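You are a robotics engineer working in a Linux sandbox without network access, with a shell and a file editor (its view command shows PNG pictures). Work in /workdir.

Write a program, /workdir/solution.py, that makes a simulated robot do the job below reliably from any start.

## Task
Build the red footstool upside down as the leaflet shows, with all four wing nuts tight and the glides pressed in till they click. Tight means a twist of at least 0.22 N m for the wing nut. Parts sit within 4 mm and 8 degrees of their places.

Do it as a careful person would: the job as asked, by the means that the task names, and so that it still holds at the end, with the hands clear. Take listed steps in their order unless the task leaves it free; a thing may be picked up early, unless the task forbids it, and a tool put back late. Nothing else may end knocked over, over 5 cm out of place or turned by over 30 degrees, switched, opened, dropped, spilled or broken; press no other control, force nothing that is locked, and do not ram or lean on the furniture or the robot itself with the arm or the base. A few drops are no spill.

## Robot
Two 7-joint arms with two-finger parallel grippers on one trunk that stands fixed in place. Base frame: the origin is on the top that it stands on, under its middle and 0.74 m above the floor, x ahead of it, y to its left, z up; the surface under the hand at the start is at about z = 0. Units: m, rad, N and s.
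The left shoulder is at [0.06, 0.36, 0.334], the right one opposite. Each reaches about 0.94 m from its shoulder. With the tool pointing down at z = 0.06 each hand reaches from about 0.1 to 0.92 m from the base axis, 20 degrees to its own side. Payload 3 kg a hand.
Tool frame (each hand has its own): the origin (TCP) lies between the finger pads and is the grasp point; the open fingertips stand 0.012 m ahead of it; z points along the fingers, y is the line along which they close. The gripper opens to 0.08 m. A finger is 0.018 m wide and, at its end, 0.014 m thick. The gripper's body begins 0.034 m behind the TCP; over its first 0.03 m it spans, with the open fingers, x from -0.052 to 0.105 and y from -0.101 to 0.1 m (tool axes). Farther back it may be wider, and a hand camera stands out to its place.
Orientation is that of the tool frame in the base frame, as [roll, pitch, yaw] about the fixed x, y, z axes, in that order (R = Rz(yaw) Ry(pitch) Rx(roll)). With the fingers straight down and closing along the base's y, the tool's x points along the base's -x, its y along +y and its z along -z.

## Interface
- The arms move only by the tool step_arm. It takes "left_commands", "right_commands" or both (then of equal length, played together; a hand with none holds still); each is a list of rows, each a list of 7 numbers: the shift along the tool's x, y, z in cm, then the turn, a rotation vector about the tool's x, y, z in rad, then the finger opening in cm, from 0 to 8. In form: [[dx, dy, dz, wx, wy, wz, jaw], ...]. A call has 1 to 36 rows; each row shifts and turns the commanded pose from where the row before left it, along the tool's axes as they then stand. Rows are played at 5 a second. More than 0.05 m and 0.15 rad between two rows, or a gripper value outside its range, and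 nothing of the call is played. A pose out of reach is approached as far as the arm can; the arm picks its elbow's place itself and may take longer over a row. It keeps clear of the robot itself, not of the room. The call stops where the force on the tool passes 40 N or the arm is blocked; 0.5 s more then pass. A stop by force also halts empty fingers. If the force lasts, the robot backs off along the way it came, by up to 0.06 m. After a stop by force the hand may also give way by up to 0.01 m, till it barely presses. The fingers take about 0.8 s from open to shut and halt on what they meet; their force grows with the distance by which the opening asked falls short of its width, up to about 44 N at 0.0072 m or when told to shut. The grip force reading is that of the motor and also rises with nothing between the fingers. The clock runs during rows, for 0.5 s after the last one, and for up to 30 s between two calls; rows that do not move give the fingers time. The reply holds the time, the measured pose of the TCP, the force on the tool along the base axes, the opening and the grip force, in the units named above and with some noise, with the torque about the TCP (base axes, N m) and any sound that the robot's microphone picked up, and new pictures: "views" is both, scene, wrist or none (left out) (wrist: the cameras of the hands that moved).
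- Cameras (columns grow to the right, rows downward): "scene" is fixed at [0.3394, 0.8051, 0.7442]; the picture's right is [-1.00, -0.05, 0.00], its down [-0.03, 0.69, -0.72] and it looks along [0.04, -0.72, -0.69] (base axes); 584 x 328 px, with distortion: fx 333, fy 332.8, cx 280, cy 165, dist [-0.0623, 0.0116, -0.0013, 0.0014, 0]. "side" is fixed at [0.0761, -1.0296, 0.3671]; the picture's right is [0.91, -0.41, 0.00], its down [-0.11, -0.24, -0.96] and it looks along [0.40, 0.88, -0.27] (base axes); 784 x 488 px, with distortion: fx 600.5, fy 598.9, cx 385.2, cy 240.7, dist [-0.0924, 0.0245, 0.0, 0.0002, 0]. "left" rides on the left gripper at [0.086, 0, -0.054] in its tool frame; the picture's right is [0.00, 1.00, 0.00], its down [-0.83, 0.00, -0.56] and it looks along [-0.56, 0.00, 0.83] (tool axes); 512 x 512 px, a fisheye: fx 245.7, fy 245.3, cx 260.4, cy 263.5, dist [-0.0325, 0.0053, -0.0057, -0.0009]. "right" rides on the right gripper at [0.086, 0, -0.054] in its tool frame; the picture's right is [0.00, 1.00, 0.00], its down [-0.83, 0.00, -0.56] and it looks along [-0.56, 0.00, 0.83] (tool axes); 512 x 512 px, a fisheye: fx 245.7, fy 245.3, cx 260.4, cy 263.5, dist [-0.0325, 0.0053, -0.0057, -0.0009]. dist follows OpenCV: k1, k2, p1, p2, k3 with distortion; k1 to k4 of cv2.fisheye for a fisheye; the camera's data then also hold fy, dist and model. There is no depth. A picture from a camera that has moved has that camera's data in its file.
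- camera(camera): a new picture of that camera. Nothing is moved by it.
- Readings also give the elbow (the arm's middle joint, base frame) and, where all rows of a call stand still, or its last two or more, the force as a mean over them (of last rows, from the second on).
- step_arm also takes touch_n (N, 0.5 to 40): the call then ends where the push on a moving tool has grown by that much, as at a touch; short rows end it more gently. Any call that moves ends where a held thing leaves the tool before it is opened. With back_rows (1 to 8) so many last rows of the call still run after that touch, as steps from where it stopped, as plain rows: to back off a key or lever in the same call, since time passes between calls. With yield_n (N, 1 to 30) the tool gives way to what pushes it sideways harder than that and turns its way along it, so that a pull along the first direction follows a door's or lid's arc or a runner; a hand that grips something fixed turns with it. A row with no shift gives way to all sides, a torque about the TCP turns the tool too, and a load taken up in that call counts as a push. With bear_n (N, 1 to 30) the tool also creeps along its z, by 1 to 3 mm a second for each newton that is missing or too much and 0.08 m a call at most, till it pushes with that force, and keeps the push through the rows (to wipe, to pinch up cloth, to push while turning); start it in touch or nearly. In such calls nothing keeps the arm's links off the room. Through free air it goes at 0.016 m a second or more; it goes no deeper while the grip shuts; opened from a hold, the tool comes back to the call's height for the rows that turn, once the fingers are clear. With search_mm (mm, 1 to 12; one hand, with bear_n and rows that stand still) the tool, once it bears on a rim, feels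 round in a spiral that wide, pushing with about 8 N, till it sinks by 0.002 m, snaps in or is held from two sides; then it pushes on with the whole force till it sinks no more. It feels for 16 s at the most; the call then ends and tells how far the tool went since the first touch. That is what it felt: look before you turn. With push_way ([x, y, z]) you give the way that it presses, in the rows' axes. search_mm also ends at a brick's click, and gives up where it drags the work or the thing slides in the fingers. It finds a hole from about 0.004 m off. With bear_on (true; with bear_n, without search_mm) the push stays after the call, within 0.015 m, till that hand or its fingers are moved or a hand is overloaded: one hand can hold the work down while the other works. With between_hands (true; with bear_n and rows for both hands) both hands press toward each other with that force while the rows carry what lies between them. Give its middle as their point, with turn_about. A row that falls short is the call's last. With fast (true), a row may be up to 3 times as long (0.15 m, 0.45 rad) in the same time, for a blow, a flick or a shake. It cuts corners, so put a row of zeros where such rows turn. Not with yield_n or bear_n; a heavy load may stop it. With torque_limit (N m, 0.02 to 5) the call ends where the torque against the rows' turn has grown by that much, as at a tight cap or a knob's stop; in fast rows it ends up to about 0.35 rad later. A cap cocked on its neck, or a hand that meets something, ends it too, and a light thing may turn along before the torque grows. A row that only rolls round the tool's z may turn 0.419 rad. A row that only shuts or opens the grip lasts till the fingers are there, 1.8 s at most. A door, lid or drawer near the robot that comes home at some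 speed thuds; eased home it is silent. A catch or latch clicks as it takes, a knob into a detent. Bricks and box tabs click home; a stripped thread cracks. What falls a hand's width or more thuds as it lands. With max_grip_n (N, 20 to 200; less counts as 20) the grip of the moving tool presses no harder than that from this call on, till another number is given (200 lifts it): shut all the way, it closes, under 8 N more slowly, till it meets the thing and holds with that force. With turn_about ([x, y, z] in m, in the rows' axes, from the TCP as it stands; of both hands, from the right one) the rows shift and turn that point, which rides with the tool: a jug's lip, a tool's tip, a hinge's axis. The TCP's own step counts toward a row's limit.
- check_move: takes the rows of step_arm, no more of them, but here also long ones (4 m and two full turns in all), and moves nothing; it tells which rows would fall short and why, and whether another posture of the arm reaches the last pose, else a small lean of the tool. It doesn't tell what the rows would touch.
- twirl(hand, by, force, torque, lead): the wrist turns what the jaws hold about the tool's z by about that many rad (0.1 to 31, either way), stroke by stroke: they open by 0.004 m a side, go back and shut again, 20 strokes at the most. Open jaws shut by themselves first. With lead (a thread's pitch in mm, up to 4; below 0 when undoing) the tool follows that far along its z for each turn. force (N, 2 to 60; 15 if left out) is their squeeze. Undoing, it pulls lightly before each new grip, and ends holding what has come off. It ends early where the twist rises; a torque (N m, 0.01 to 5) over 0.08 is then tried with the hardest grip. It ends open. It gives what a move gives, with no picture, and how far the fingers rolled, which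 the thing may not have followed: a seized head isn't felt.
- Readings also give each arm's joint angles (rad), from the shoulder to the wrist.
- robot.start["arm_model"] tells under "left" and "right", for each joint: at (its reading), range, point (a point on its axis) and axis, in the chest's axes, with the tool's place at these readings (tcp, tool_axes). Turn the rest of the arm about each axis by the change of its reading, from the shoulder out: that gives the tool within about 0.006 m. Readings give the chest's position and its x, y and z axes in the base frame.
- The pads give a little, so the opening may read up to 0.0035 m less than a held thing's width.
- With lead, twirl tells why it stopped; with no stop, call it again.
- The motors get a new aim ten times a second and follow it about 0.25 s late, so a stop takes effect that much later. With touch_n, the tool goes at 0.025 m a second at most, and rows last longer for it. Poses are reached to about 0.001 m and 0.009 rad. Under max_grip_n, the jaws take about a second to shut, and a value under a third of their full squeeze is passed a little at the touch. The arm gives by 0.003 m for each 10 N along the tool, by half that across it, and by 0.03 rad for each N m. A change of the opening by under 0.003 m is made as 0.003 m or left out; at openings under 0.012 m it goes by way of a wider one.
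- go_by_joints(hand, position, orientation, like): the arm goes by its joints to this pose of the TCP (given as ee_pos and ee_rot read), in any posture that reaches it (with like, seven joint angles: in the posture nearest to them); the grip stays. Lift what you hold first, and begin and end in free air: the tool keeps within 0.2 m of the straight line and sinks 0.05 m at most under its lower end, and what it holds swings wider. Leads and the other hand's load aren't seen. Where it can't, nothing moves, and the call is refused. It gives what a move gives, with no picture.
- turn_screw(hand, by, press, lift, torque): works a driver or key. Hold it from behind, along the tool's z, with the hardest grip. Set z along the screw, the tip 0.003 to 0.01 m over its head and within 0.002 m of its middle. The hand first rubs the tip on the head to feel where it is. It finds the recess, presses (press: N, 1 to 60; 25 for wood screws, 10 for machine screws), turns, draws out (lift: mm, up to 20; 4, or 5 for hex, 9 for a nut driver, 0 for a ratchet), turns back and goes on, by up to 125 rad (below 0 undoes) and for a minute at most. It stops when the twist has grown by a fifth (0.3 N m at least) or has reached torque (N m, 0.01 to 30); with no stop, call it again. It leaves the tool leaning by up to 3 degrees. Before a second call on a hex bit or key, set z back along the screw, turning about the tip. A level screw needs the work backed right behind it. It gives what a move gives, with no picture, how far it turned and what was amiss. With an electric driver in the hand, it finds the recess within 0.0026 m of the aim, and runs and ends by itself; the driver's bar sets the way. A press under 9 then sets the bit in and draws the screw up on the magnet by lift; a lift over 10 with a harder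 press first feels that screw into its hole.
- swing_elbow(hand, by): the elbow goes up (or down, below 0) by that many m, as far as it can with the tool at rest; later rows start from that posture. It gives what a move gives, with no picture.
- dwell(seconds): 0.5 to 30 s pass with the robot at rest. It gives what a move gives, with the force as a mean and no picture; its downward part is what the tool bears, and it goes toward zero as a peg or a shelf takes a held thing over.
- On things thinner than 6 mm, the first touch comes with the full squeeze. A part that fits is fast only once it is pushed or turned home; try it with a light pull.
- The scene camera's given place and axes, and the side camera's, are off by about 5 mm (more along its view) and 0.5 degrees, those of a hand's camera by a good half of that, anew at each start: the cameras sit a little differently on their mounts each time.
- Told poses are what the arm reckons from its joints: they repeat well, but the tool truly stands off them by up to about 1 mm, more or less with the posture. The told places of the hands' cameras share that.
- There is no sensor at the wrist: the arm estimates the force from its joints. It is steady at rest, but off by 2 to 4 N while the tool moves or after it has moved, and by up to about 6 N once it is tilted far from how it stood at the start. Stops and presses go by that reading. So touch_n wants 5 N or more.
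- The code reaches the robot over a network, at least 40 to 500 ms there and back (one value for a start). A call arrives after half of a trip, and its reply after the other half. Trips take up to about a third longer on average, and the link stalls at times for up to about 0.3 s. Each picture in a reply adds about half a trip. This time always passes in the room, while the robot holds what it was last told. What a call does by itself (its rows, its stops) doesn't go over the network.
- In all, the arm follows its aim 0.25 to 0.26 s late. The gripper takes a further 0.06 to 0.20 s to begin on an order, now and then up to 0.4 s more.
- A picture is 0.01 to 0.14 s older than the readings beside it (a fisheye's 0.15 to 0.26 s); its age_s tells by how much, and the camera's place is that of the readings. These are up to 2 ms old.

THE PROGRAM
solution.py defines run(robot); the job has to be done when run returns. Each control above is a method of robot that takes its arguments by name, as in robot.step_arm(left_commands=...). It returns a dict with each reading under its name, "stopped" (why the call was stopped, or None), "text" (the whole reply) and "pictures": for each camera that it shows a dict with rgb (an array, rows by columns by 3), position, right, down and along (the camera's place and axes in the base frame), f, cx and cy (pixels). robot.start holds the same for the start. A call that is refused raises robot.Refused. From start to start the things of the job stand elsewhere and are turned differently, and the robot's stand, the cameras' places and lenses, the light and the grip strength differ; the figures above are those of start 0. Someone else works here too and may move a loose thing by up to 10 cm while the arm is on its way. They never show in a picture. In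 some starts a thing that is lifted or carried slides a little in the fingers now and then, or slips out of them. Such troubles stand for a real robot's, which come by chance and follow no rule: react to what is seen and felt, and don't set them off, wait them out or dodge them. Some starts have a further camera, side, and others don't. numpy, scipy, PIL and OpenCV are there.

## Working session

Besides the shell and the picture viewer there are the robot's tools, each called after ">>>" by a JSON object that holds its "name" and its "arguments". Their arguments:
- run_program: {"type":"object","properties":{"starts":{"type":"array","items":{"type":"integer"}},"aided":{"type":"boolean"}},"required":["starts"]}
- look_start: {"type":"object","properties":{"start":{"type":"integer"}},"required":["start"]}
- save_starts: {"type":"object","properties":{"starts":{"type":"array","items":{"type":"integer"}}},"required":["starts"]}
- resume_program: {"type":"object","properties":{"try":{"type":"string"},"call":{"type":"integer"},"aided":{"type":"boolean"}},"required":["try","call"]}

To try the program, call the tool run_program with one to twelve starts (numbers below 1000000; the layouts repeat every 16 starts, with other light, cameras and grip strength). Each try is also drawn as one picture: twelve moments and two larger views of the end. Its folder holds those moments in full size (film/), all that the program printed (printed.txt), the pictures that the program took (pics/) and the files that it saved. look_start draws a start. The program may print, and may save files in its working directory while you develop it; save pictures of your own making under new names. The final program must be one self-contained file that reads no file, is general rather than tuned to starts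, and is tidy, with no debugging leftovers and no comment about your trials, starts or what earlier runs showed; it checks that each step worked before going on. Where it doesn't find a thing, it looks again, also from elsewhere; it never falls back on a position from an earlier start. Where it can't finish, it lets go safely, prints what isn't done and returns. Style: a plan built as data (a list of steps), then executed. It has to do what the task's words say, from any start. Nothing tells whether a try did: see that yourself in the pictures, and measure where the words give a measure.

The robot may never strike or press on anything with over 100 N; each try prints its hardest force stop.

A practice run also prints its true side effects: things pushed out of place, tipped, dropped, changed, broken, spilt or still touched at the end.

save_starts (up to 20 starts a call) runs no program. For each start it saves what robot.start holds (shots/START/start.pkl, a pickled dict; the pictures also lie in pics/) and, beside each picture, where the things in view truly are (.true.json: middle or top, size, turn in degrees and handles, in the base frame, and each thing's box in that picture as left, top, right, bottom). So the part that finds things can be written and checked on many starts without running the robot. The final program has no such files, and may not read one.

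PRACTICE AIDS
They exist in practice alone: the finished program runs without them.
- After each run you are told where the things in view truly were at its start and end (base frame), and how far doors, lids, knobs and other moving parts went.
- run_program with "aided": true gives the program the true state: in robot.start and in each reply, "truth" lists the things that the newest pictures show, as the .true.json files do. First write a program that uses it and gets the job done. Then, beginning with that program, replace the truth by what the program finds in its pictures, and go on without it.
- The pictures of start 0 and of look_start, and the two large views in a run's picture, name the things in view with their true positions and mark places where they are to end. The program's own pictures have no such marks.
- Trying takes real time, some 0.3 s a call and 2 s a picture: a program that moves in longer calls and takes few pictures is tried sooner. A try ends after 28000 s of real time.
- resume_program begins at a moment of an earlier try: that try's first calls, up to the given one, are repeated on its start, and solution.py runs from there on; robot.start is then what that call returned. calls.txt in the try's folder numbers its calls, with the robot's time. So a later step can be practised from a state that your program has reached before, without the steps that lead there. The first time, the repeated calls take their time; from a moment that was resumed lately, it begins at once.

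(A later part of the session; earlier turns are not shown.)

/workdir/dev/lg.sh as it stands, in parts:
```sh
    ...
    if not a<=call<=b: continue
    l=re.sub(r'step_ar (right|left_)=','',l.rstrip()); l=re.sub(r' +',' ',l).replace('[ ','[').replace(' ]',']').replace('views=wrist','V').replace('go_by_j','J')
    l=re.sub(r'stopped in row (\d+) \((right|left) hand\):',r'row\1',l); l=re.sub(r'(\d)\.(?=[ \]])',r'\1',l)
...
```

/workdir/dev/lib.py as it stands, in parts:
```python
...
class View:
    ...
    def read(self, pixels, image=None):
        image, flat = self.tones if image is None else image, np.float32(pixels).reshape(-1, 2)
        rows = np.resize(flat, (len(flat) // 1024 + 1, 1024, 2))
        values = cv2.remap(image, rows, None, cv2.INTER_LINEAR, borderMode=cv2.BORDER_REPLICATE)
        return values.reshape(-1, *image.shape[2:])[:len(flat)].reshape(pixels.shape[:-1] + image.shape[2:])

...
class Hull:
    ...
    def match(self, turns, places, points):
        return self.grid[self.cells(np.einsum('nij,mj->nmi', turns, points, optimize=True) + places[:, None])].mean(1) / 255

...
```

View /workdir/pics/tmp.png

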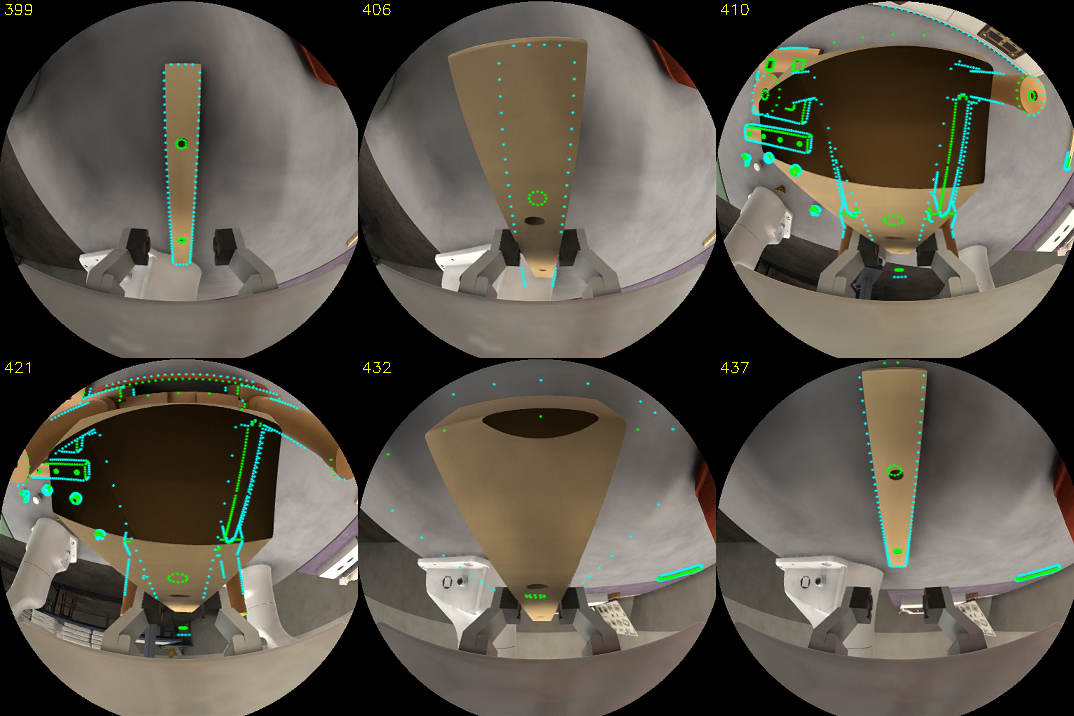

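```bash
cd /workdir; c() { sed -n "$2,$3p" runs/036_start$1/log.txt | sed -E 's/ M \[[^]]*\]//; s/ +/ /g; s/step_ar (right|left_)=//; s/ g[0-9.]+ ?//' | cut -c1-150; }; c 60 394 471 | grep -vE "go_by|hints|views=wrist" ; ls runs/036_start60 | grep -v pkl; cat src/75_seats.py
```

```text
-- choose long rail: l2.1 x-15 z30 p-0 w16 d25 from [586. 551. 0.] to [384. 81. 68.] (2.1s)
#235 t520.2 l 1 p [ 61.7 357.3 1064.6] F [-0.2 -1.2 -1.8] w32.4
 refit long rail score 0.92 at [585.27 549.8 0.03] yaw -0.3 tilt 0.0 moved [-0.82 -1.3 -0. ] [ 0. -0. -0.]
#242 t536.7 l 9 touch=10 p [570.2 549.8 60.5] F [-0.7 1.1 0.8] w32.4
 refit long rail score 0.88 at [585.19 549.94 0.04] yaw -0.3 tilt 0.0 moved [-0.08 0.14 0.01] [-0. 0. 0.03]
#244 t539.8 l 6 touch=10 p [570.6 550.1 30.3] F [-1.1 0.3 -0.5] w32.4
#245 t541.0 l 1 p [570.6 550.1 30.3] F [-1. 0.5 -0.8] w15.9
#246 t542.7 l 5 p [570.3 550.2 103. ] F [-1.4 1.3 -2. ] w15.9
 held long rail score 0.89 at [585.57 549.39 72.76] yaw -0.6 tilt 1.0 moved [-0.02 0.81 0.25] [ 0.95 -0.03 0.11]
 held long rail score 0.90 at [384.91 80.33 255.13] yaw 94.6 tilt 1.1 moved [-0. 0.07 0.03] [ 0.08 -0.07 0.05]
 top True at [310.1 74.06 -0.23] moved [ 1.04 -0.53 -0.08] -0.0
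#251 t551.5 l 1 p [385.6 65.2 285.8] F [-0.7 0.4 -2.3] w15.9
#252 t557.5 l 27 touch=10 p [384.9 64.8 156.3] F [-2.1 0.2 -1.6] w15.9
 held long rail score 0.90 at [384.6 79.85 125.77] yaw 94.6 tilt 0.1 moved [-0. 0.04 0.03] [ 0.05 -0.12 -0.12]
 top True at [310.26 73.89 0.08] moved [ 0.25 -0.25 0.31] 0.1
#254 t559.8 l 1 touch=10 p [384.9 64.8 152.8] F [-1.6 0.2 -1.9] w15.9
#255 t567.0 l 33 touch=14 p [385.6 64.9 142.3] F [-0.9 -0.1 -1.6] w15.9
 held long rail score 0.82 at [385.41 79.85 112.47] yaw 94.6 tilt 0.2 moved [ 0.01 -0. -0.3 ] [-0. -0.23 -0.07]
 wiggle 49.5 True ends [-93.49 -0.23 44.94 93.5 -0.42 43.93]
#257 t569.0 l 1 touch=10 p [385.6 64.8 142.1] F [-1.1 -0.1 -1.3] w15.9
#258 t576.2 l 33 touch=14 p [385.1 64.9 132.7] F [-0.8 -1.4 0.7] w15.9
 held long rail score 0.71 at [384.85 81.52 104.24] yaw 94.5 tilt 3.8 moved [-0.15 0.07 -1.26] [0.07 3.46 0.18]
 SLID [-0.15 0.07 -1.26] [0.07 3.46 0.18] score 0.81
 wiggle 39.5 False ends [-91.6 0.37 30.11 95. -0.2 42.27]
#260 t578.4 l 2 p [385. 65.2 142.6] F [-0.1 -0.7 -3.3] w15.9
 held long rail score 0.82 at [384.77 81.35 113.64] yaw 94.6 tilt 3.2 moved [ 0.03 -0.01 0.24] [-0.02 -0.11 -0.09]
 top True at [310.36 73.79 0.03] moved [ 0.14 -0.09 -0.05] 0.0
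#262 t580.6 l 1 touch=10 p [384.8 65.7 141.6] F [-0.9 -0.5 -1.6] w15.9
#263 t587.9 l 33 touch=14 p [385.2 65.8 132.5] F [-0.7 -0.9 2.2] w15.9
 held long rail score 0.83 at [385. 81.95 103.93] yaw 94.7 tilt 3.8 moved [-0.11 -0.01 -0.99] [-0.02 3.37 -0.06]
 SLID [-0.11 -0.01 -0.99] [-0.02 3.37 -0.06] score 0.93
 wiggle 39.5 False ends [-91.11 -0.02 30. 95.51 0.13 41.95]
#265 t590.0 l 2 p [384.9 66.1 143.3] F [-2.2 1.4 -2.3] w15.9
#266 t590.9 l 1 p [385.6 64.4 141.5] F [-0.9 1.5 -2.4] w15.9
 held long rail score 0.88 at [385.32 80.7 112.6 ] yaw 94.7 tilt 3.9 moved [ 0.13 -0.18 0.52] [-0.2 0.13 0.06]
 top True at [310.5 73.78 0.01] moved [ 0.11 0.02 -0.02] -0.1
#268 t593.1 l 1 touch=10 p [387. 65. 141.1] F [-0.4 0.2 -1.5] w15.9
#269 t600.3 l 33 touch=14 p [387.2 64.8 132.1] F [-1.6 -2.1 0.4] w15.9
 held long rail score 0.14 at [386.6 80.86 103.08] yaw 94.7 tilt 4.1 moved [-0.28 -0.13 -0.94] [-0.14 3.26 0.03]
 wiggle 39.5 True ends [-93.64 -1.44 32.91 93.34 -1.42 35.31]
#271 t603.3 l 6 touch=8 p [387.4 65.2 123.6] F [-1.8 -1.7 2.4] w15.9
#272 t605.2 l 1 p [387.4 65.3 123.6] F [-1.4 1.1 -0.6] w24.8
#273 t608.1 l 11 p [388.1 64.8 285.5] F [-2. -0.4 -1.4] w24.8
#274 t608.9 l 1 p [386.9 65.5 285.5] F [-1.9 0.3 -1.4] w24.8
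 top True at [310.16 74.31 0.05] moved [-0.41 0.61 0.04] -0.2
 refit long rail score 0.26 at [385.32 80.16 68.06] yaw 95.0 tilt 0.0 moved [-0.03 -0.41 -0. ] [ 0.01 -0. 0.53]
!! TROUBLE the long rail is not to be seen in its place < dev_run carry_out action set_in insert
-- review [386.9 65.5 285.5]
 top True at [310.47 74.3 0.31] moved [ 0.13 -0.09 0.26] 0.1
 refit notched rail score 0.83 at [ 405.17 -124.89 0.05] yaw -11.2 tilt 0.0 moved [ 0.47 -0.46 0.01] [-0. 0. -0.14]
 found long rail score 0.59 at [386.77 83.41 96.75] yaw -85.4 tilt 9.3 moved [0. 0. 0.] [0. 0. 0.]
-- choose long rail: l1.9 x22 z41 p-0 w16 from [387. 83. 97.] to [385. 80. 69.] (2.1s)
calls.txt
film
film.png
log.txt
pics
printed.txt
solution.py


# ---------------------------------------------------------------- where the parts go

@dataclass(eq=False)
class Seat:
    """A place in the stool: the part that it takes, and its pose on the top or on the part in the base seat."""
    shape: Shape
    T: np.ndarray
    high: float            # the part is lowered from this far above it,
    stages: tuple          # meets the stool at these heights,
    drops: tuple = (0.0,)  # and is let go at one of these
    turns: tuple = (0, 180)
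    base: object = None


def seat_pose(x, y, z, yaw=0):
    return at(x, y, z) @ turned(Z, yaw * DEG)


LEG_FOOT, RAIL_FOOT, CLEAT_FOOT, CLEAT_RISE, CAUGHT = 55.0, 68.0, 104.0, 12.0, 4.0
ANY_TURN = tuple(range(0, 360, 12))
LEG_SEATS = [Seat(LEG, seat_pose(i * SOCKET_X, j * SOCKET_Y, LEG_FOOT, yaw), 0.04, (0.013,), turns=(0,))
             for i, j, yaw in ((-1, -1, 0), (1, -1, 90), (1, 1, 180), (-1, 1, 270))]
LONG_RAIL_SEATS = [Seat(LONG_RAIL, seat_pose(0, s * SOCKET_Y, RAIL_FOOT), 0.18, (0.0495, 0.0395), (0.0, 0.025)) for s in (-1, 1)]
NOTCHED_RAIL_SEATS = [Seat(NOTCHED_RAIL, seat_pose(s * SOCKET_X, 0, RAIL_FOOT, 90), 0.18, (0.0495, 0.0395), (0.025, 0.032)) for s in (-1, 1)]
LONG_CLEAT_SEATS = [Seat(LONG_CLEAT, seat_pose(0, 0, CLEAT_FOOT), 0.14, (0.022, 0.0116))]
SHORT_CLEAT_SEATS = [Seat(SHORT_CLEAT, seat_pose(0, 0, CLEAT_FOOT + CLEAT_RISE, 90), 0.13, (0.022,))]
NUT_SEATS = [Seat(NUT, seat_pose(x, y, z - CAUGHT), 0.125, (CAUGHT * MM,), turns=ANY_TURN) for x, y, z in STUDS]
GLIDE_SEATS = [Seat(GLIDE, at(z=LEG_TOP - STEM_TOP), 0.035, (STEM_TOP * MM,), (0.004,), ANY_TURN, leg) for leg in LEG_SEATS]
```

```bash
cd /workdir; grep -nE "wiggle|^(--|!!|==)" runs/036_start60/log.txt | sed -n '38,90p' | cut -c1-150; cd dev;  python3 vv.py 036_start60 0.7 1 253 256 259 264 270 275
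```

```text
499:  wiggle 49.5 True ends [ 93.03   0.23  43.73 -93.97   0.73  43.25]
505:  wiggle 39.5 False ends [ 93.09   0.63  41.72 -93.62   0.57  31.25]
516:  wiggle 39.5 False ends [ 93.28  -0.51  42.87 -93.26  -1.11  29.86]
527:  wiggle 39.5 False ends [ 93.97  -1.42  45.17 -92.22  -1.36  27.76]
533:-- choose long rail: l4.4 x17 z43 p-11 w17 held SPOT tilt0 to [580. 470.   0.] (4.3s)
544:-- choose long rail: l1.6 x-15 z30 p-0 w16 d25 from [576. 467.   0.] to [386.  80.  68.] (1.8s)
572:  wiggle 49.5 True ends [-93.34  -0.5   44.09  93.66  -0.13  44.11]
578:  wiggle 39.5 False ends [-91.73  -0.45  30.09  94.87  -1.07  42.24]
589:  wiggle 39.5 False ends [-92.45  -0.34  29.86  94.18   0.14  41.53]
599:  wiggle 39.5 False ends [-92.62  -1.54  30.6   94.03  -1.67  41.92]
606:-- choose long rail: l4.4 x-14 z30 p-9 w17 held SPOT tilt0 to [580. 470.   0.] (4.0s)
617:-- choose long rail: l1.6 x15 z30 p-0 w16 d25 from [579. 469.   0.] to [386.  80.  68.] (1.6s)
645:  wiggle 49.5 True ends [ 93.68   0.11  44.27 -93.32   0.42  44.14]
651:  wiggle 39.5 False ends [ 94.48   0.25  41.76 -92.2   -0.05  30.86]
661:  wiggle 39.5 False ends [ 95.15   0.1   42.   -91.46  -0.28  30.  ]
672:  wiggle 39.5 False ends [ 94.99  -1.61  41.85 -91.68   0.07  30.85]
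678:-- choose long rail: l4.4 x14 z29 p-10 w17 held SPOT tilt0 to [580. 470.   0.] (4.1s)
690:-- choose long rail: l1.6 x-15 z30 p-0 w16 d25 from [580. 469.   0.] to [385.  80.  68.] (1.5s)
718:  wiggle 49.5 True ends [-93.23   0.25  44.06  93.77  -0.61  44.92]
724:  wiggle 39.5 False ends [-91.31   0.13  30.09  95.29  -0.31  42.35]
734:  wiggle 39.5 False ends [-91.92  -0.72  30.77  94.77  -0.74  41.58]
745:  wiggle 39.5 False ends [-92.05  -1.1   29.11  94.51  -0.92  41.97]
751:-- choose long rail: l4.4 x-14 z30 p-9 w17 held SPOT tilt0 to [580. 470.   0.] (5.0s)
764:-- choose long rail: l1.0 x22 z41 p-0 w16 from [580. 469.   0.] to [385.  80.  68.] (1.7s)
792:  wiggle 49.5 True ends [ 93.53   0.83  43.32 -93.47   0.35  43.83]
798:  wiggle 39.5 False ends [ 94.07   0.35  41.51 -92.63  -0.27  30.97]
808:  wiggle 39.5 False ends [ 93.29   0.44  42.13 -93.38   0.46  30.93]
818:  wiggle 39.5 False ends [ 94.51  -1.3   43.33 -91.99  -1.4   29.57]
825:-- choose long rail: l4.4 x18 z40 p-11 w17 held SPOT tilt0 to [580. 470.   0.] (5.2s)
837:!! TROUBLE the long rail does not get to its place < run dev_run carry_out action set_in
838:-- review [595.5 478.4 105.4]
851:-- choose long rail: l1.0 x-22 z41 p-0 w16 from [578. 467.   0.] to [386.  80.  68.] (1.4s)
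879:  wiggle 49.5 True ends [-93.8    0.67  43.75  93.2    0.67  43.54]
885:  wiggle 39.5 False ends [-92.59   1.02  31.44  94.12   1.13  41.77]
897:  wiggle 39.5 True ends [-92.98  -3.78  33.59  93.8    4.78  36.71]
906:== saved s3_1 at call 547, cpu 200 t1227 mem 532
907:-- choose long rail: l2.1 x22 z41 p-0 w16 from [ 359. -298.   -0.] to [235.  69.  68.] (0.9s)
935:  wiggle 49.5 True ends [ 93.27  -1.06  42.18 -93.72   0.1   43.85]
940:  wiggle 39.5 True ends [ 93.59   0.12  34.18 -93.41  -0.29  33.57]
947:== saved s3_2 at call 573, cpu 203 t1288 mem 532
948:-- choose notched rail: l2.8 x45 z47 p20 w16 d32 from [ 308. -238.   -0.] to [319. -35.  68.] (3.8s)
977:  wiggle 49.5 True ends [-58.7    0.64  44.31  58.3    0.64  43.55]
982:  wiggle 39.5 True ends [-58.2    0.59  33.91  58.8    0.58  33.15]
989:== saved s4_1 at call 600, cpu 210 t1352 mem 532
990:-- choose notched rail: r3.9 x38 z51 p10 w16 d32 from [ 405. -125.    0.] to [300. 185.  69.] (3.7s)
1022:  wiggle 49.5 True ends [-58.9    0.41  43.5   58.1    0.4   43.59]
1027:  wiggle 39.5 True ends [-58.16   1.04  34.11  58.84   0.58  34.44]
1035:== saved s4_2 at call 631, cpu 217 t1421 mem 532
1036:-- choose long cleat: l1.5 x20 z13 p-0 w24 from [ 255. -223.   -0.] to [309.  75. 104.] (0.7s)
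1068:  wiggle 22.0 True ends [ 118.21    0.77   16.52 -117.79    0.6    15.63]
1073:  wiggle 11.6 True ends [ 118.89    0.25    5.8  -117.11    0.26    5.24]
1080:== saved s5_1 at call 661, cpu 221 t1482 mem 532
1081:-- choose short cleat: l6.8 x-65 z14 p-10 w24 from [  11. -220.   -0.] SPOT tilt0 to [ 440. -210.    0.] (2.5s)
```

View /workdir/pics/tmp.png

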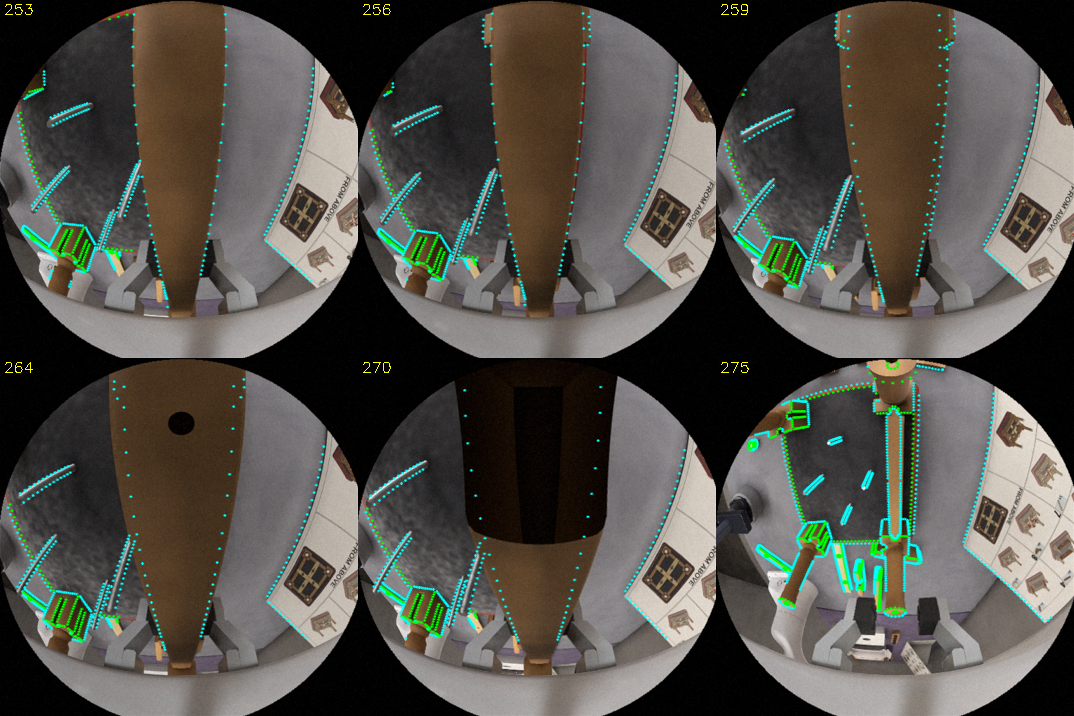

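```bash
cd /workdir; grep -nE "slots|leg score|^-- (choose|rake|aside|loosen) " runs/036_start60/log.txt | sed -n '1,75p' | grep -vE "wing nut|rail" | cut -c1-140 | awk 'NR<9 || NR>36'; grep -n "views=wrist" runs/036_start60/log.txt | awk -F'[:# ]' '$1>333 && $1<394 {print $3}' | xargs
```

```text
30:  slots sure 1.05 turned 0 bias 0.0 at [490.03 182.63  88.99]
31:  slots sure 1.62 turned 90 bias 0.0 at [139.73 115.55  89.01]
32:  slots sure 1.02 turned 0 bias 0.0 at [571.79 365.23  88.99]
33:  slots sure 0.06 turned 90 bias 0.0 at [440.27 222.6   89.  ]
34:  slots sure 0.16 turned 0 bias 0.0 at [446.79 187.79  89.  ]
35:  slots sure 0.08 turned 0 bias 0.0 at [344.85 326.72  89.  ]
36:  slots sure 0.05 turned 0 bias 0.0 at [436.61 196.74  89.  ]
37:  slots sure 0.10 turned 0 bias 0.0 at [442.95 207.49  89.  ]
110:  slots sure 0.50 turned 0 bias 0.5 at [ 599.03 -389.25   89.  ]
111:-- loosen leg [438.71 162.91  20.04]
112:-- aside leg: None (0.2s)
161:  refit leg score 0.73 at [495.53 242.32  26.33] yaw -124.6 tilt 94.4 moved [-0.9  -7.68 -3.97] [4.35 0.23 0.57]
224:-- choose leg: l0.4 x0 z152 p-0 w24 from [572. 365.   0.] to [393. -29.  55.] (4.1s)
229:  refit leg score 0.79 at [571.32 365.65   0.01] yaw 7.2 tilt 0.0 moved [-0.28  0.71  0.01] [-0.01 -0.   -0.13]
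230:  slots sure 0.50 turned 0 bias 0.5 at [571.3  365.68  89.01]
233:  refit leg score 0.78 at [571.39 365.81   0.04] yaw 6.8 tilt 0.0 moved [0.09 0.16 0.02] [-0.01  0.   -0.36]
234:  slots sure 0.50 turned 0 bias 0.5 at [571.37 365.85  89.04]
239:  held leg score 0.81 at [570.63 366.37  81.55] yaw 6.7 tilt 0.2 moved [ 0.17 -0.03 -0.35] [-0.08  0.09 -0.05]
243:  held leg score 0.75 at [393.71 -30.02 110.43] yaw 94.8 tilt 0.2 moved [0.29 0.54 0.22] [-0.16  0.21 -0.06]
248:  held leg score 0.80 at [393.67 -30.02  75.71] yaw 95.1 tilt 0.4 moved [0.43 0.15 0.42] [-0.08  0.27 -0.26]
257:  refit leg score 0.84 at [393.58 -29.26  55.16] yaw 94.6 tilt 0.3 moved [0.45 0.29 0.05] [-0.2   0.06  0.02]
259:-- choose leg: r0.8 x0 z152 p-0 w24 from [139. 116.   0.] to [227. 178.  55.] (3.8s)
268:  refit leg score 0.76 at [139.42 115.65   0.02] yaw -174.0 tilt 0.0 moved [0.09 0.13 0.01] [-0.   -0.01 -0.19]
269:  slots sure 0.50 turned 0 bias 0.5 at [139.42 115.62  89.02]
272:  refit leg score 0.77 at [139.52 115.83   0.02] yaw -173.8 tilt 0.0 moved [-0.13 -0.17  0.  ] [ 0.   -0.    0.19]
273:  slots sure 0.50 turned 0 bias 0.5 at [139.53 115.8   89.02]
278:  held leg score 0.75 at [138.96 115.18  81.45] yaw -173.7 tilt 0.3 moved [-0.2  -0.15 -0.15] [ 0.3   0.24 -0.03]
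283:  held leg score 0.74 at [226.48 177.76 111.15] yaw -85.3 tilt 0.3 moved [-0.01 -0.12 -0.11] [-0.04  0.07  0.15]
288:  held leg score 0.82 at [225.5  177.91  75.24] yaw -85.2 tilt 0.3 moved [-0.09  0.36  0.31] [-0.02  0.22  0.05]
297:  refit leg score 0.75 at [225.77 178.77  54.97] yaw -85.2 tilt 0.0 moved [-0.58  0.18  0.02] [ 0.04 -0.09  0.21]
299:-- choose leg: r0.6 x0 z152 p-0 w24 from [ 599. -389.    0.] to [243. -41.  55.] (3.6s)
304:  refit leg score 0.83 at [ 598.15 -389.92    0.01] yaw 0.7 tilt 0.0 moved [-0.89 -0.68  0.  ] [ 0.   -0.    0.75]
305:  slots sure 0.50 turned 0 bias 0.5 at [ 598.14 -389.93   89.01]
308:  refit leg score 0.74 at [ 598.15 -389.87    0.01] yaw 0.5 tilt 0.0 moved [-0.01  0.05  0.01] [ 0.   -0.01 -0.24]
309:  slots sure 0.50 turned 0 bias 0.5 at [ 598.13 -389.88   89.01]
314:  held leg score 0.89 at [ 598.26 -389.62   81.64] yaw -0.4 tilt 0.4 moved [-0.17 -0.03 -0.14] [0.25 0.03 0.69]
318:  held leg score 0.81 at [243.31 -40.55 110.7 ] yaw 3.6 tilt 0.5 moved [-0.24  0.11  0.05] [-0.09  0.4   0.11]
323:  held leg score 0.85 at [243.16 -41.8   76.  ] yaw 4.7 tilt 0.3 moved [-0.28  0.03  0.21] [ 0.03  0.23 -0.11]
331:  refit leg score 0.84 at [243.75 -41.35  54.92] yaw 5.2 tilt 0.1 moved [ 0.22 -0.01  0.02] [ 0.06 -0.08  0.5 ]
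333:-- choose leg: r7.4 x18 z47 p85 w44 d3 from [496. 242.  26.] SPOT tilt0 to [ 540. -270.    0.] (1.2s)
199 201 205 208 214 218 220 224 226 229 234
```

```bash
cd /workdir; sed -n '38,78p;151,163p;333,393p' runs/036_start60/log.txt | grep -E "slots|leg score" | cut -c1-130 | awk '/slots/ && /\[4[34]|\[49|\[54|\[37/ || /score/' | tail -32; cd dev; python3 vv.py 036_start60 0.7 1 199 201 208 214 218 234
```

```text
  slots sure 0.21 turned 90 bias 0.0 at [444.04 179.82  89.  ]
  slots sure 0.05 turned 90 bias 0.0 at [440.6  221.48  89.  ]
  slots sure 0.00 turned 90 bias 0.0 at [438.72 163.02  19.82]
  slots sure 0.15 turned 90 bias 0.0 at [440.76 264.54  29.79]
  found leg score 0.88 at [571.79 365.23  -0.01] yaw 7.4 tilt 0.0 moved [0. 0. 0.] [0. 0. 0.]
  found leg score 0.88 at [139.75 115.58   0.01] yaw -173.6 tilt 0.0 moved [0. 0. 0.] [0. 0. 0.]
  found leg score 0.81 at [490.01 182.62  -0.02] yaw -37.4 tilt 0.0 moved [0. 0. 0.] [0. 0. 0.]
  found leg score 0.72 at [444.99 251.39  27.31] yaw -4.1 tilt 94.7 moved [0. 0. 0.] [0. 0. 0.]
  slots sure 0.00 turned 90 bias 0.0 at [438.71 162.91  20.04]
  refit leg score 0.73 at [495.53 242.32  26.33] yaw -124.6 tilt 94.4 moved [-0.9  -7.68 -3.97] [4.35 0.23 0.57]
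  refit leg score 0.78 at [495.34 243.44  26.33] yaw -119.4 tilt 94.1 moved [ 0.4   0.59 -0.97] [ 0.    0.3  -0.45]
  refit leg score 0.74 at [495.43 243.5   25.98] yaw -120.5 tilt 93.2 moved [ 1.14  0.01 -0.08] [-0.04  0.96 -0.07]
  held leg score 0.66 at [495.19 243.61  90.88] yaw -117.7 tilt 93.6 moved [-0.25  0.73 -0.39] [ 0.01 -0.3   0.06]
  held leg score 0.64 at [ 540.9  -270.96  186.  ] yaw -60.0 tilt 0.8 moved [ 0.27 -0.26  0.12] [-0.33 -0.29 -0.09]
  refit leg score 0.77 at [ 540.79 -271.08   -0.  ] yaw -59.6 tilt 0.0 moved [ 1.33  0.15 -0.  ] [-0.    0.    0.36]
  refit leg score 0.77 at [ 540.49 -270.25    0.  ] yaw -59.7 tilt 0.0 moved [-0.85  0.15  0.01] [-0.    0.01 -0.1 ]
  refit leg score 0.82 at [ 540.46 -270.26    0.01] yaw -60.5 tilt 0.0 moved [-0.02 -0.03  0.01] [-0.   -0.   -0.81]
  held leg score 0.86 at [ 540.75 -270.38   81.12] yaw -60.5 tilt 0.3 moved [ 0.14  0.28 -0.01] [ 0.08 -0.32 -0.26]
  held leg score 0.78 at [375.85 189.97 110.34] yaw -174.7 tilt 0.1 moved [ 0.13 -0.09  0.28] [ 0.18  0.39 -0.21]
  held leg score 0.81 at [375.75 189.46  75.58] yaw -175.1 tilt 0.2 moved [-0.11 -0.03  0.16] [ 0.07  0.1  -0.15]
  refit leg score 0.82 at [375.08 190.65  54.99] yaw -174.9 tilt 0.2 moved [-0.24 -0.09  0.04] [-0.2  -0.04  0.44]
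```

View /workdir/pics/tmp.png

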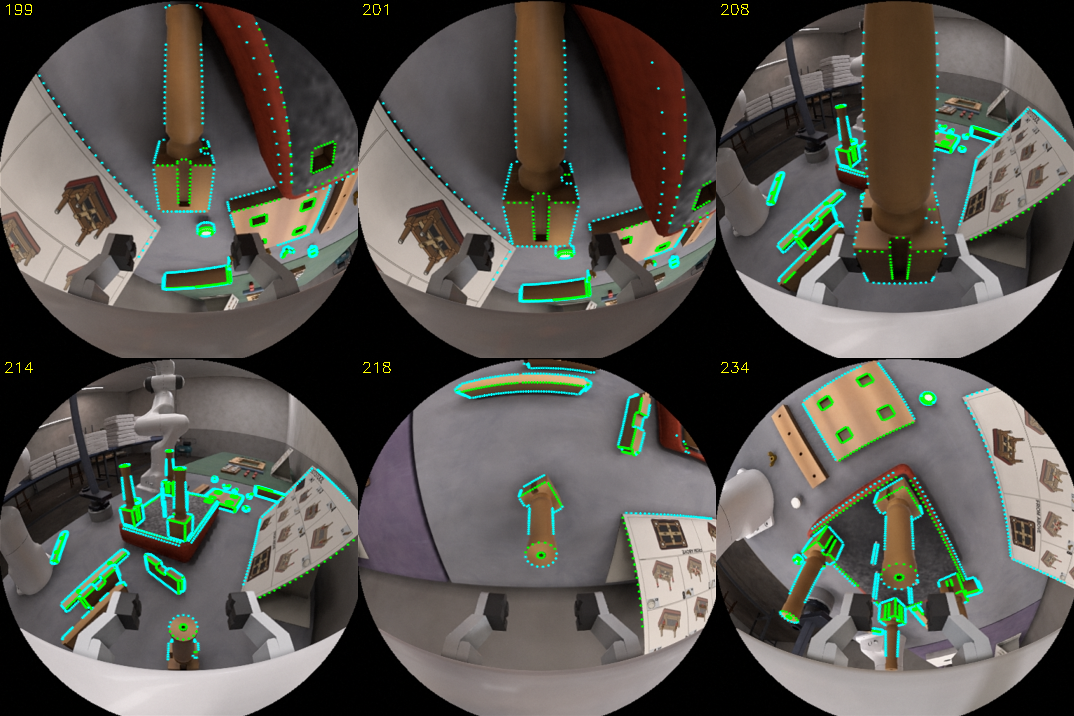

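```bash
cd /workdir; cat > dev/scores.py <<'E'
import sys,re,glob,collections,numpy as np
S=collections.defaultdict(list)
for pat in sys.argv[1:]:
  for f in sorted(glob.glob(f'/workdir/runs/{pat}*/log.txt')):
    L=open(f).read().split('\n'); run=f.split('/')[3].replace('start','')
    for i,l in enumerate(L):
        m=re.match(r'  (held|refit) (.*?) score ([\d.]+) at \[(.*?)\]',l)
        if not m: continue
        sc=float(m[3]); z=float(m[4].split()[2])
        if m[1]=='held':
            m2=re.match(r'  SLID.*score ([\d.]+)',L[i+1]); sc=float(m2[1]) if m2 else sc+0.1
            S['held '+m[2]].append((sc,run,i+1))
        elif z>50 and (L[i+1].startswith('== saved') or 'in its place' in L[i+1]): S['seated '+m[2]].append((sc,run,i+1))
for k,v in sorted(S.items()):
    v.sort(); a=np.array([x[0] for x in v]); print(k,len(v),np.percentile(a,[5,25,50,75]).round(2),' '.join(f'{s:.2f}@{r}:{i}' for s,r,i in v[:6]))
E
python3 dev/scores.py 034 035 036; sed -n '897,906p' runs/036_start60/log.txt | cut -c1-150;  grep -nE "^(--|!!|==)" runs/036_start60/log.txt | tail -32 | cut -c1-130
```

```text
held glide 101 [0.31 0.48 0.58 0.64] 0.27@034_34:1129 0.28@034_34:1142 0.30@034_34:1156 0.30@034_36:1375 0.31@034_34:1135 0.31@034_34:1149
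held leg 167 [0.71 0.8  0.87 0.91] 0.54@036_54:355 0.59@034_32:190 0.59@036_54:350 0.60@036_54:344 0.64@034_37:100 0.65@034_36:178
held long cleat 69 [0.21 0.83 0.89 0.92] 0.15@036_54:686 0.16@036_54:682 0.16@036_54:701 0.20@036_54:721 0.23@034_41:402 0.30@036_54:705
held long rail 228 [0.51 0.78 0.89 0.96] 0.20@036_54:173 0.20@036_54:178 0.20@036_54:193 0.20@036_54:198 0.24@036_54:144 0.24@036_60:450
held notched rail 134 [0.1  0.1  0.1  0.67] 0.10@034_32:416 0.10@034_32:421 0.10@034_32:426 0.10@034_32:461 0.10@034_32:466 0.10@034_32:471
held short cleat 199 [0.22 0.72 0.8  0.88] 0.17@034_39:584 0.17@034_39:610 0.18@034_39:568 0.20@034_39:517 0.20@034_39:573 0.20@034_39:589
held wing nut 189 [0.54 0.66 0.76 0.81] 0.18@035_63:140 0.20@035_63:145 0.45@034_36:721 0.46@034_36:716 0.48@034_36:816 0.49@036_54:913
seated leg 76 [0.56 0.69 0.78 0.83] 0.41@034_32:1506 0.52@034_36:1433 0.53@034_32:1438 0.54@034_36:1323 0.56@034_34:1165 0.59@036_51:1529
seated long cleat 12 [0.77 0.85 0.9  0.93] 0.72@034_32:521 0.82@034_41:463 0.83@036_56:744 0.86@034_39:486 0.87@036_60:1079 0.88@034_37:591
seated long rail 25 [0.43 0.74 0.88 0.92] 0.26@036_60:458 0.37@036_60:905 0.66@034_32:369 0.72@034_32:327 0.72@034_34:304 0.73@034_34:261
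seated notched rail 24 [0.54 0.63 0.69 0.72] 0.46@034_32:478 0.54@034_32:434 0.54@034_36:402 0.58@036_60:1034 0.60@034_34:373 0.61@036_49:479
seated short cleat 11 [0.34 0.64 0.73 0.79] 0.06@034_39:619 0.61@034_36:510 0.64@034_32:586 0.65@034_41:503 0.70@036_54:825 0.73@036_56:783
seated wing nut 35 [0.55 0.64 0.72 0.76] 0.50@034_36:543 0.51@034_36:699 0.56@036_54:922 0.58@034_32:619 0.59@034_34:630 0.61@034_34:593
  wiggle 39.5 True ends [-92.98  -3.78  33.59  93.8    4.78  36.71]
#542 t1219.1 l step_ar left_=25 touch=8 p [385.9  60.4 126.7] F [-1.7  1.9 -0.7] M [-0.26 -0.24 -0.04] w15.9 g24.9 stopped in row 13 (left hand): TOUC
#543 t1221.1 l step_ar left_=17 touch=20 p [386.2  60.  126.8] F [-1.   0.9 -0.1] M [-0.16 -0.09 -0.08] w15.9 g24.8 stopped in row 7 (left hand): TOUC
#544 t1222.1 l step_ar left_=1 p [385.8  60.9 126.4] F [-0.2  1.3 -1.1] M [-0.17  0.03 -0.11] w24.8 g0.1  
#545 t1225.0 l step_ar left_=11 p [385.2  62.5 289.2] F [-2.1  0.  -2.4] M [-0.02  0.04 -0.05] w24.8 g0.0  
#546 t1225.8 l step_ar left_=1 p [385.9  60.7 289. ] F [-1.4  0.6 -1.4] M [-0.04  0.05  0.  ] w24.8 g0.2  
#547 t1226.8 l step_ar left_=2 views=wrist p [385.9  60.7 289.1] F [-1.6  0.6 -1.7] M [-0.03  0.05  0.  ] w24.8 g0.1  
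  top True at [310.15  75.07  -0.05] moved [-0.47  0.59 -0.05] -0.0
  refit long rail score 0.37 at [384.92  81.41  67.95] yaw 94.2 tilt 0.0 moved [ 0.29 -0.03 -0.01] [ 0.   -0.01 -0.43]
== saved s3_1 at call 547, cpu 200 t1227 mem 532
1311:-- choose short cleat: r0.4 x0 z13 p-0 w24 from [ 580. -270.    0.] to [309.  75. 116.] (0.1s)
1347:-- choose short cleat: r3.3 x-1 z13 p-9 w24 d3 held SPOT tilt0 to [ 580. -270.    0.] (0.4s)
1359:-- choose short cleat: r0.4 x0 z13 p-0 w24 from [ 579. -271.    0.] to [309.  75. 116.] (0.2s)
1405:!! TROUBLE the short cleat does not get to its place < run dev_run carry_out action set_in
1408:-- review [310.9  75.9 259.1]
1417:-- choose short cleat: r3.4 x-2 z13 p-16 w24 d3 held SPOT tilt0 to [ 580. -270.    0.] (0.3s)
1429:-- choose short cleat: r0.4 x0 z13 p-0 w24 from [ 580. -270.    0.] to [309.  75. 116.] (0.2s)
1476:-- choose short cleat: r3.4 x-2 z13 p-17 w24 d3 held SPOT tilt0 to [ 580. -270.    0.] (0.5s)
1487:-- choose short cleat: r0.4 x0 z13 p-0 w24 from [ 580. -270.    0.] to [310.  75. 116.] (0.2s)
1535:-- choose short cleat: r3.4 x-2 z13 p-17 w24 d3 held SPOT tilt0 to [ 580. -270.    0.] (0.5s)
1546:-- choose short cleat: r0.4 x0 z13 p-0 w24 from [ 581. -270.    0.] to [310.  75. 116.] (0.2s)
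1582:-- choose short cleat: r3.3 x-0 z13 p-9 w24 d3 held SPOT tilt0 to [ 580. -270.    0.] (0.4s)
1593:-- choose short cleat: r0.4 x0 z13 p-0 w24 from [ 580. -270.    0.] to [310.  76. 116.] (0.2s)
1640:-- choose short cleat: r3.4 x-1 z13 p-15 w24 d3 held SPOT tilt0 to [ 580. -270.    0.] (0.5s)
1651:-- choose short cleat: r0.4 x0 z13 p-0 w24 from [ 580. -271.    0.] to [310.  76. 116.] (0.2s)
1697:!! TROUBLE the short cleat does not get to its place < run dev_run carry_out action set_in
1700:-- review [311.   76.3 258.4]
1709:-- choose short cleat: r3.4 x-1 z13 p-15 w24 d3 held SPOT tilt0 to [ 580. -270.    0.] (0.5s)
1721:-- choose short cleat: r0.4 x0 z13 p-0 w24 from [ 580. -270.    0.] to [310.  76. 116.] (0.2s)
1768:-- choose short cleat: r3.4 x-2 z13 p-16 w24 d3 held SPOT tilt0 to [ 580. -270.    0.] (0.6s)
1779:-- choose short cleat: r0.4 x0 z13 p-0 w24 from [ 580. -269.    0.] to [310.  76. 116.] (0.2s)
1823:-- choose short cleat: r3.3 x-1 z13 p-14 w24 d3 held SPOT tilt0 to [ 560. -270.    0.] (0.5s)
1834:-- choose short cleat: r0.3 x0 z13 p-0 w24 from [ 560. -271.    0.] to [310.  76. 116.] (0.2s)
1883:-- choose short cleat: r3.4 x-2 z13 p-15 w24 d3 held SPOT tilt0 to [ 580. -270.    0.] (0.5s)
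1894:-- choose short cleat: r0.4 x0 z13 p-0 w24 from [ 579. -270.    0.] to [310.  76. 116.] (0.2s)
1938:-- choose short cleat: r3.3 x-2 z13 p-13 w24 d3 held SPOT tilt0 to [ 560. -270.    0.] (0.4s)
1949:-- choose short cleat: r0.4 x0 z13 p-0 w24 from [ 560. -270.    0.] to [310.  76. 116.] (0.1s)
1993:!! TROUBLE the short cleat does not get to its place < run dev_run carry_out action set_in
1996:-- review [311.3  76.8 258. ]
2005:-- choose short cleat: r3.4 x-2 z13 p-14 w24 d3 held SPOT tilt0 to [ 560. -270.    0.] (0.3s)
2017:-- choose short cleat: r0.4 x0 z13 p-0 w24 from [ 560. -270.    0.] to [311.  77. 116.] (0.1s)
2051:== saved failed at call 1288, cpu 345 t2700 mem 533
```

```bash
cd /workdir; for r in 034_start32 036_start49 036_start51 036_start54 036_start56 034_start41; do echo $r; grep -E "choose notched|held notched|wiggle" runs/$r/log.txt | awk '/notched/ {p=1} p' | grep -vE "wiggle (22|11)" | head -18 | sed -E 's/ at \[.*//; s/ ends.*//; s/from.*//' | tr '\n' ';' | sed 's/held notched rail score//g; s/  */ /g'; echo; done; cd dev; grep -B1 "held notched" ../runs/036_start49/log.txt | grep "^#" | cut -d' ' -f1 | xargs
```

```text
034_start32
-- choose notched rail: r2.3 x-45 z47 p20 w16 d32 ;-- choose notched rail: r2.3 x-45 z47 p20 w16 d32 ; 0.42; 0.44; 0.00; 0.00; wiggle 49.5 True; 0.00; wiggle 39.5 True;-- choose notched rail: l5.1 x-38 z51 p10 w16 d32 ; 0.54; 0.51; 0.00; 0.00; wiggle 49.5 True; 0.00; wiggle 39.5 True;
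036_start49
-- choose notched rail: r2.4 x-45 z47 p20 w16 d32 ;-- choose notched rail: r2.4 x45 z47 p20 w16 d32 ; 0.56; 0.52; 0.00; 0.00; wiggle 49.5 True; 0.00; wiggle 39.5 True;-- choose notched rail: r2.8 x-45 z47 p20 w16 d32 ; 0.61; 0.48; 0.00; 0.00; wiggle 49.5 True; 0.00; wiggle 39.5 True;
036_start51
-- choose notched rail: r2.4 x-45 z47 p20 w16 d32 ; 0.66; 0.56; 0.00; 0.00; wiggle 49.5 True; 0.00; wiggle 39.5 True;-- choose notched rail: r3.0 x45 z47 p20 w16 d32 ; 0.66; 0.53; 0.00; 0.00; wiggle 49.5 True; 0.00; wiggle 39.5 True;
036_start54
-- choose notched rail: l2.9 x-45 z47 p20 w16 d32 ; 0.52; 0.69; 0.00; 0.00; wiggle 49.5 True; 0.00; wiggle 39.5 True;-- choose notched rail: l2.9 x45 z47 p20 w16 d32 ; 0.58; 0.44; 0.00; 0.00; wiggle 49.5 True; 0.00; wiggle 39.5 True;
036_start56
-- choose notched rail: r2.5 x-45 z47 p20 w16 d32 ; 0.63;-- choose notched rail: r2.5 x-45 z47 p20 w16 d32 ; 0.67; 0.58; 0.00; 0.00; wiggle 49.5 True; 0.00; wiggle 39.5 True;-- choose notched rail: None (18.2s); 0.76; 0.75;-- choose notched rail: r12.7 x-30 z24 p-20 w48 ; 0.82; 0.51;-- choose notched rail: r7.3 x-30 z30 p-20 w16 ; 0.74;
034_start41
-- choose notched rail: r2.3 x45 z47 p20 w16 d32 ; 0.57; 0.58; 0.00; 0.00; wiggle 49.5 True; 0.00; wiggle 39.5 True;-- choose notched rail: r3.3 x-45 z47 p20 w16 d32 ; 0.74; 0.58; 0.00; 0.00; wiggle 49.5 True; 0.00; wiggle 39.5 True;
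#244 #247 #250 #253 #256 #270 #273 #277 #280 #284
```

```bash
cd /workdir/dev; python3 vv.py 036_start49 0.7 1 244 247 250 256 277 280
```

```text
(no output)
```

View /workdir/pics/tmp.png

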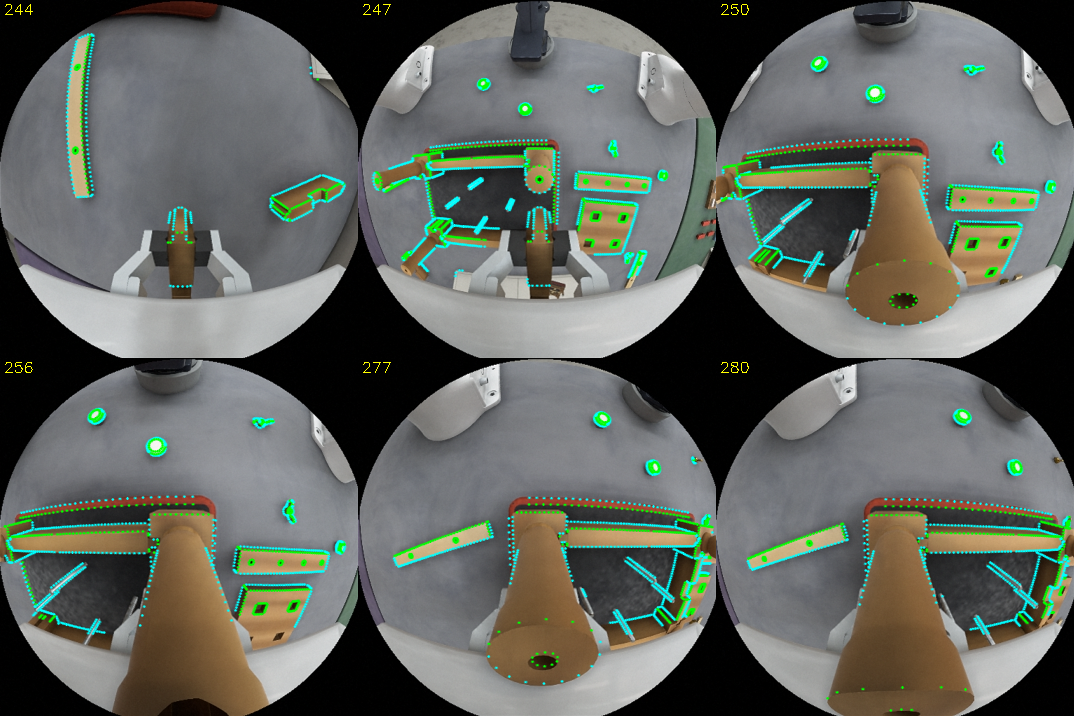

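```bash
cd /workdir/dev; cat t_push.py; cat ck.py; sed -n '116,136p' ../runs/036_start79/log.txt | grep -vE "go_by" | cut -c1-260
```

```text
import sys; sys.path.insert(0,'/workdir/dev')
from t_plan import *
def fake(shop,log):
    def take(m):
        arm,b=m.arm,m.start.site.body; b.T=m.start.site.T
        arm.fingers(m.grasp.width+SPARE); shop.travel(arm,m.start.posture)
        arm.fingers(m.grasp.width); arm.held,arm.in_hand=b,inv(m.grasp.T); b.T=arm.T@arm.in_hand
        s=m.goal.site; log.append(f'{"aside" if s.slide is None else "rake"} {b.shape.name} {m.start.site.T[:2,3].round(2)} {describe(m)} -> {s.T[:2,3].round(2)}'+('' if s.slide is None else f' by {(s.slide[:2]*1000).round()} result {s.result[:2,3].round(2)} turn {gap(shop.now.T,s.result)[1]/DEG:.0f}')+f' t{time.time()-t0:.0f}')
        return True
    def set_down(m):
        arm=m.arm; b=arm.held; shop.travel(arm,m.goal.posture); arm.held=None; b.T=m.goal.site.T; arm.fingers(m.grasp.width+LET_GO)
    def loosen(part,old=shop.loosen):
        shop.now=part; log.append(f'loosen {part.shape.name} {part.middle[:2].round(2)}')
        try: old(part)
        except NoRoom as e: log.append(f'!!{e}'); raise
    t0=time.time()
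    shop.take,shop.set_down,shop.loosen=take,set_down,loosen
    shop.look=lambda arm:None; shop.see_held=lambda *a:1; shop.review=lambda *a:None
def move(arm,goal,*a,**k):
    q=arm.chain.follow(arm.q,[between(arm.T,goal,s) for s in (.25,.5,.75,1)])[0][-1]; c=arm.ceiling; arm.swing(q); arm.ceiling=c; return {'stopped':None}
Arm.move=move
def room_made(shop):
    log=[]; fake(shop,log)
    for _ in range(4):
        try: shop.make_room([TOP]); break
        except Trouble as e: log.append(f'!!{e}')
    return log
if __name__=='__main__':
  for n in map(int,sys.argv[1:]):
    t=time.time(); log=room_made(shop_of(n)); print(n,f'{time.time()-t:.0f}s','\n    '.join(log),flush=True)
import sys; sys.path.insert(0,'/workdir/dev')
from dv import *
import glob
SHAPES = {k: v for k, v in vars(lib).items() if isinstance(v, Shape)}
SHAPES.update({f'{k}{i}': s for k, v in list(vars(lib).items()) if k.endswith('_SEATS') for i, s in enumerate(v)})
def ck(run,name):
    class U(pickle.Unpickler):
        def persistent_load(s, k): return None if k == 'robot' else vars(lib)[k[6:]] if k.startswith('class ') else SHAPES[k]
    calls,shop,extra=U(open(glob.glob(f'/workdir/runs/{run}*/{name}.pkl')[0],'rb')).load()
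    for a in shop.arms: vars(a).setdefault('trail', []); a.chain=Chain(pickle.load(open('/workdir/shots/0/start.pkl','rb')),a.hand)
    return shop
#70 t197.5 l step_ar left_=2 views=wrist p [ 74.6 -58.1  83.4] F [ 1.3  2.3 -0.9] M [-0.22  0.14  0.11] w31.2 g0.1  
  refit wing nut score 0.00 at [ 74.56 -57.96  -0.  ] yaw 90.5 tilt 0.0 moved [ 0.    0.04 -0.  ] [-0.  0.  0.]
!! TROUBLE the wing nut is not where it was < _loosen loosen put_aside take see
-- review [ 74.6 -58.1  83.4]
#72 t201.9 l step_ar left_=2 views=wrist p [ 74.5 -90.  239.6] F [ 0.   1.  -1.1] M [-0.17  0.11 -0.01] w31.2 g0.1  
#75 t206.6 l step_ar left_=2 views=wrist p [ 194.6 -127.4  319.8] F [ 0.1  1.7 -0.2] M [-0.09  0.11  0.03] w31.2 g0.1  
#77 t210.3 l step_ar left_=2 views=wrist p [105.9 -58.2 240.4] F [ 1.5  1.5 -0.9] M [-0.15  0.36 -0.2 ] w31.2 g0.0  
  top True at [ 291.76 -115.14    1.15] moved [0.2  0.59 1.06] -0.0
  refit wing nut score 0.87 at [159.71  90.88   0.  ] yaw 159.8 tilt 0.0 moved [-0.14 -1.44  0.  ] [-0.   -0.   -0.02]
  refit wing nut score 0.91 at [ 137.51 -243.96   -0.  ] yaw 15.0 tilt 0.0 moved [ 0.7   0.57 -0.  ] [-0. -0. -0.]
  refit glide score 0.69 at [133.89  11.12   0.01] yaw 46.4 tilt 0.0 moved [1.31 0.02 0.01] [ 0.  0. -0.]
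  found wing nut score 0.85 at [  0.96 -86.07  -0.  ] yaw 107.3 tilt 0.0 moved [0. 0. 0.] [0. 0. 0.]
  hints []
-- loosen wing nut [ 137.51 -243.96   10.89]
-- aside wing nut: None (0.1s)
!! TROUBLE the wing nut cannot be set aside < make_room <lambda> _loosen loosen put_aside
```

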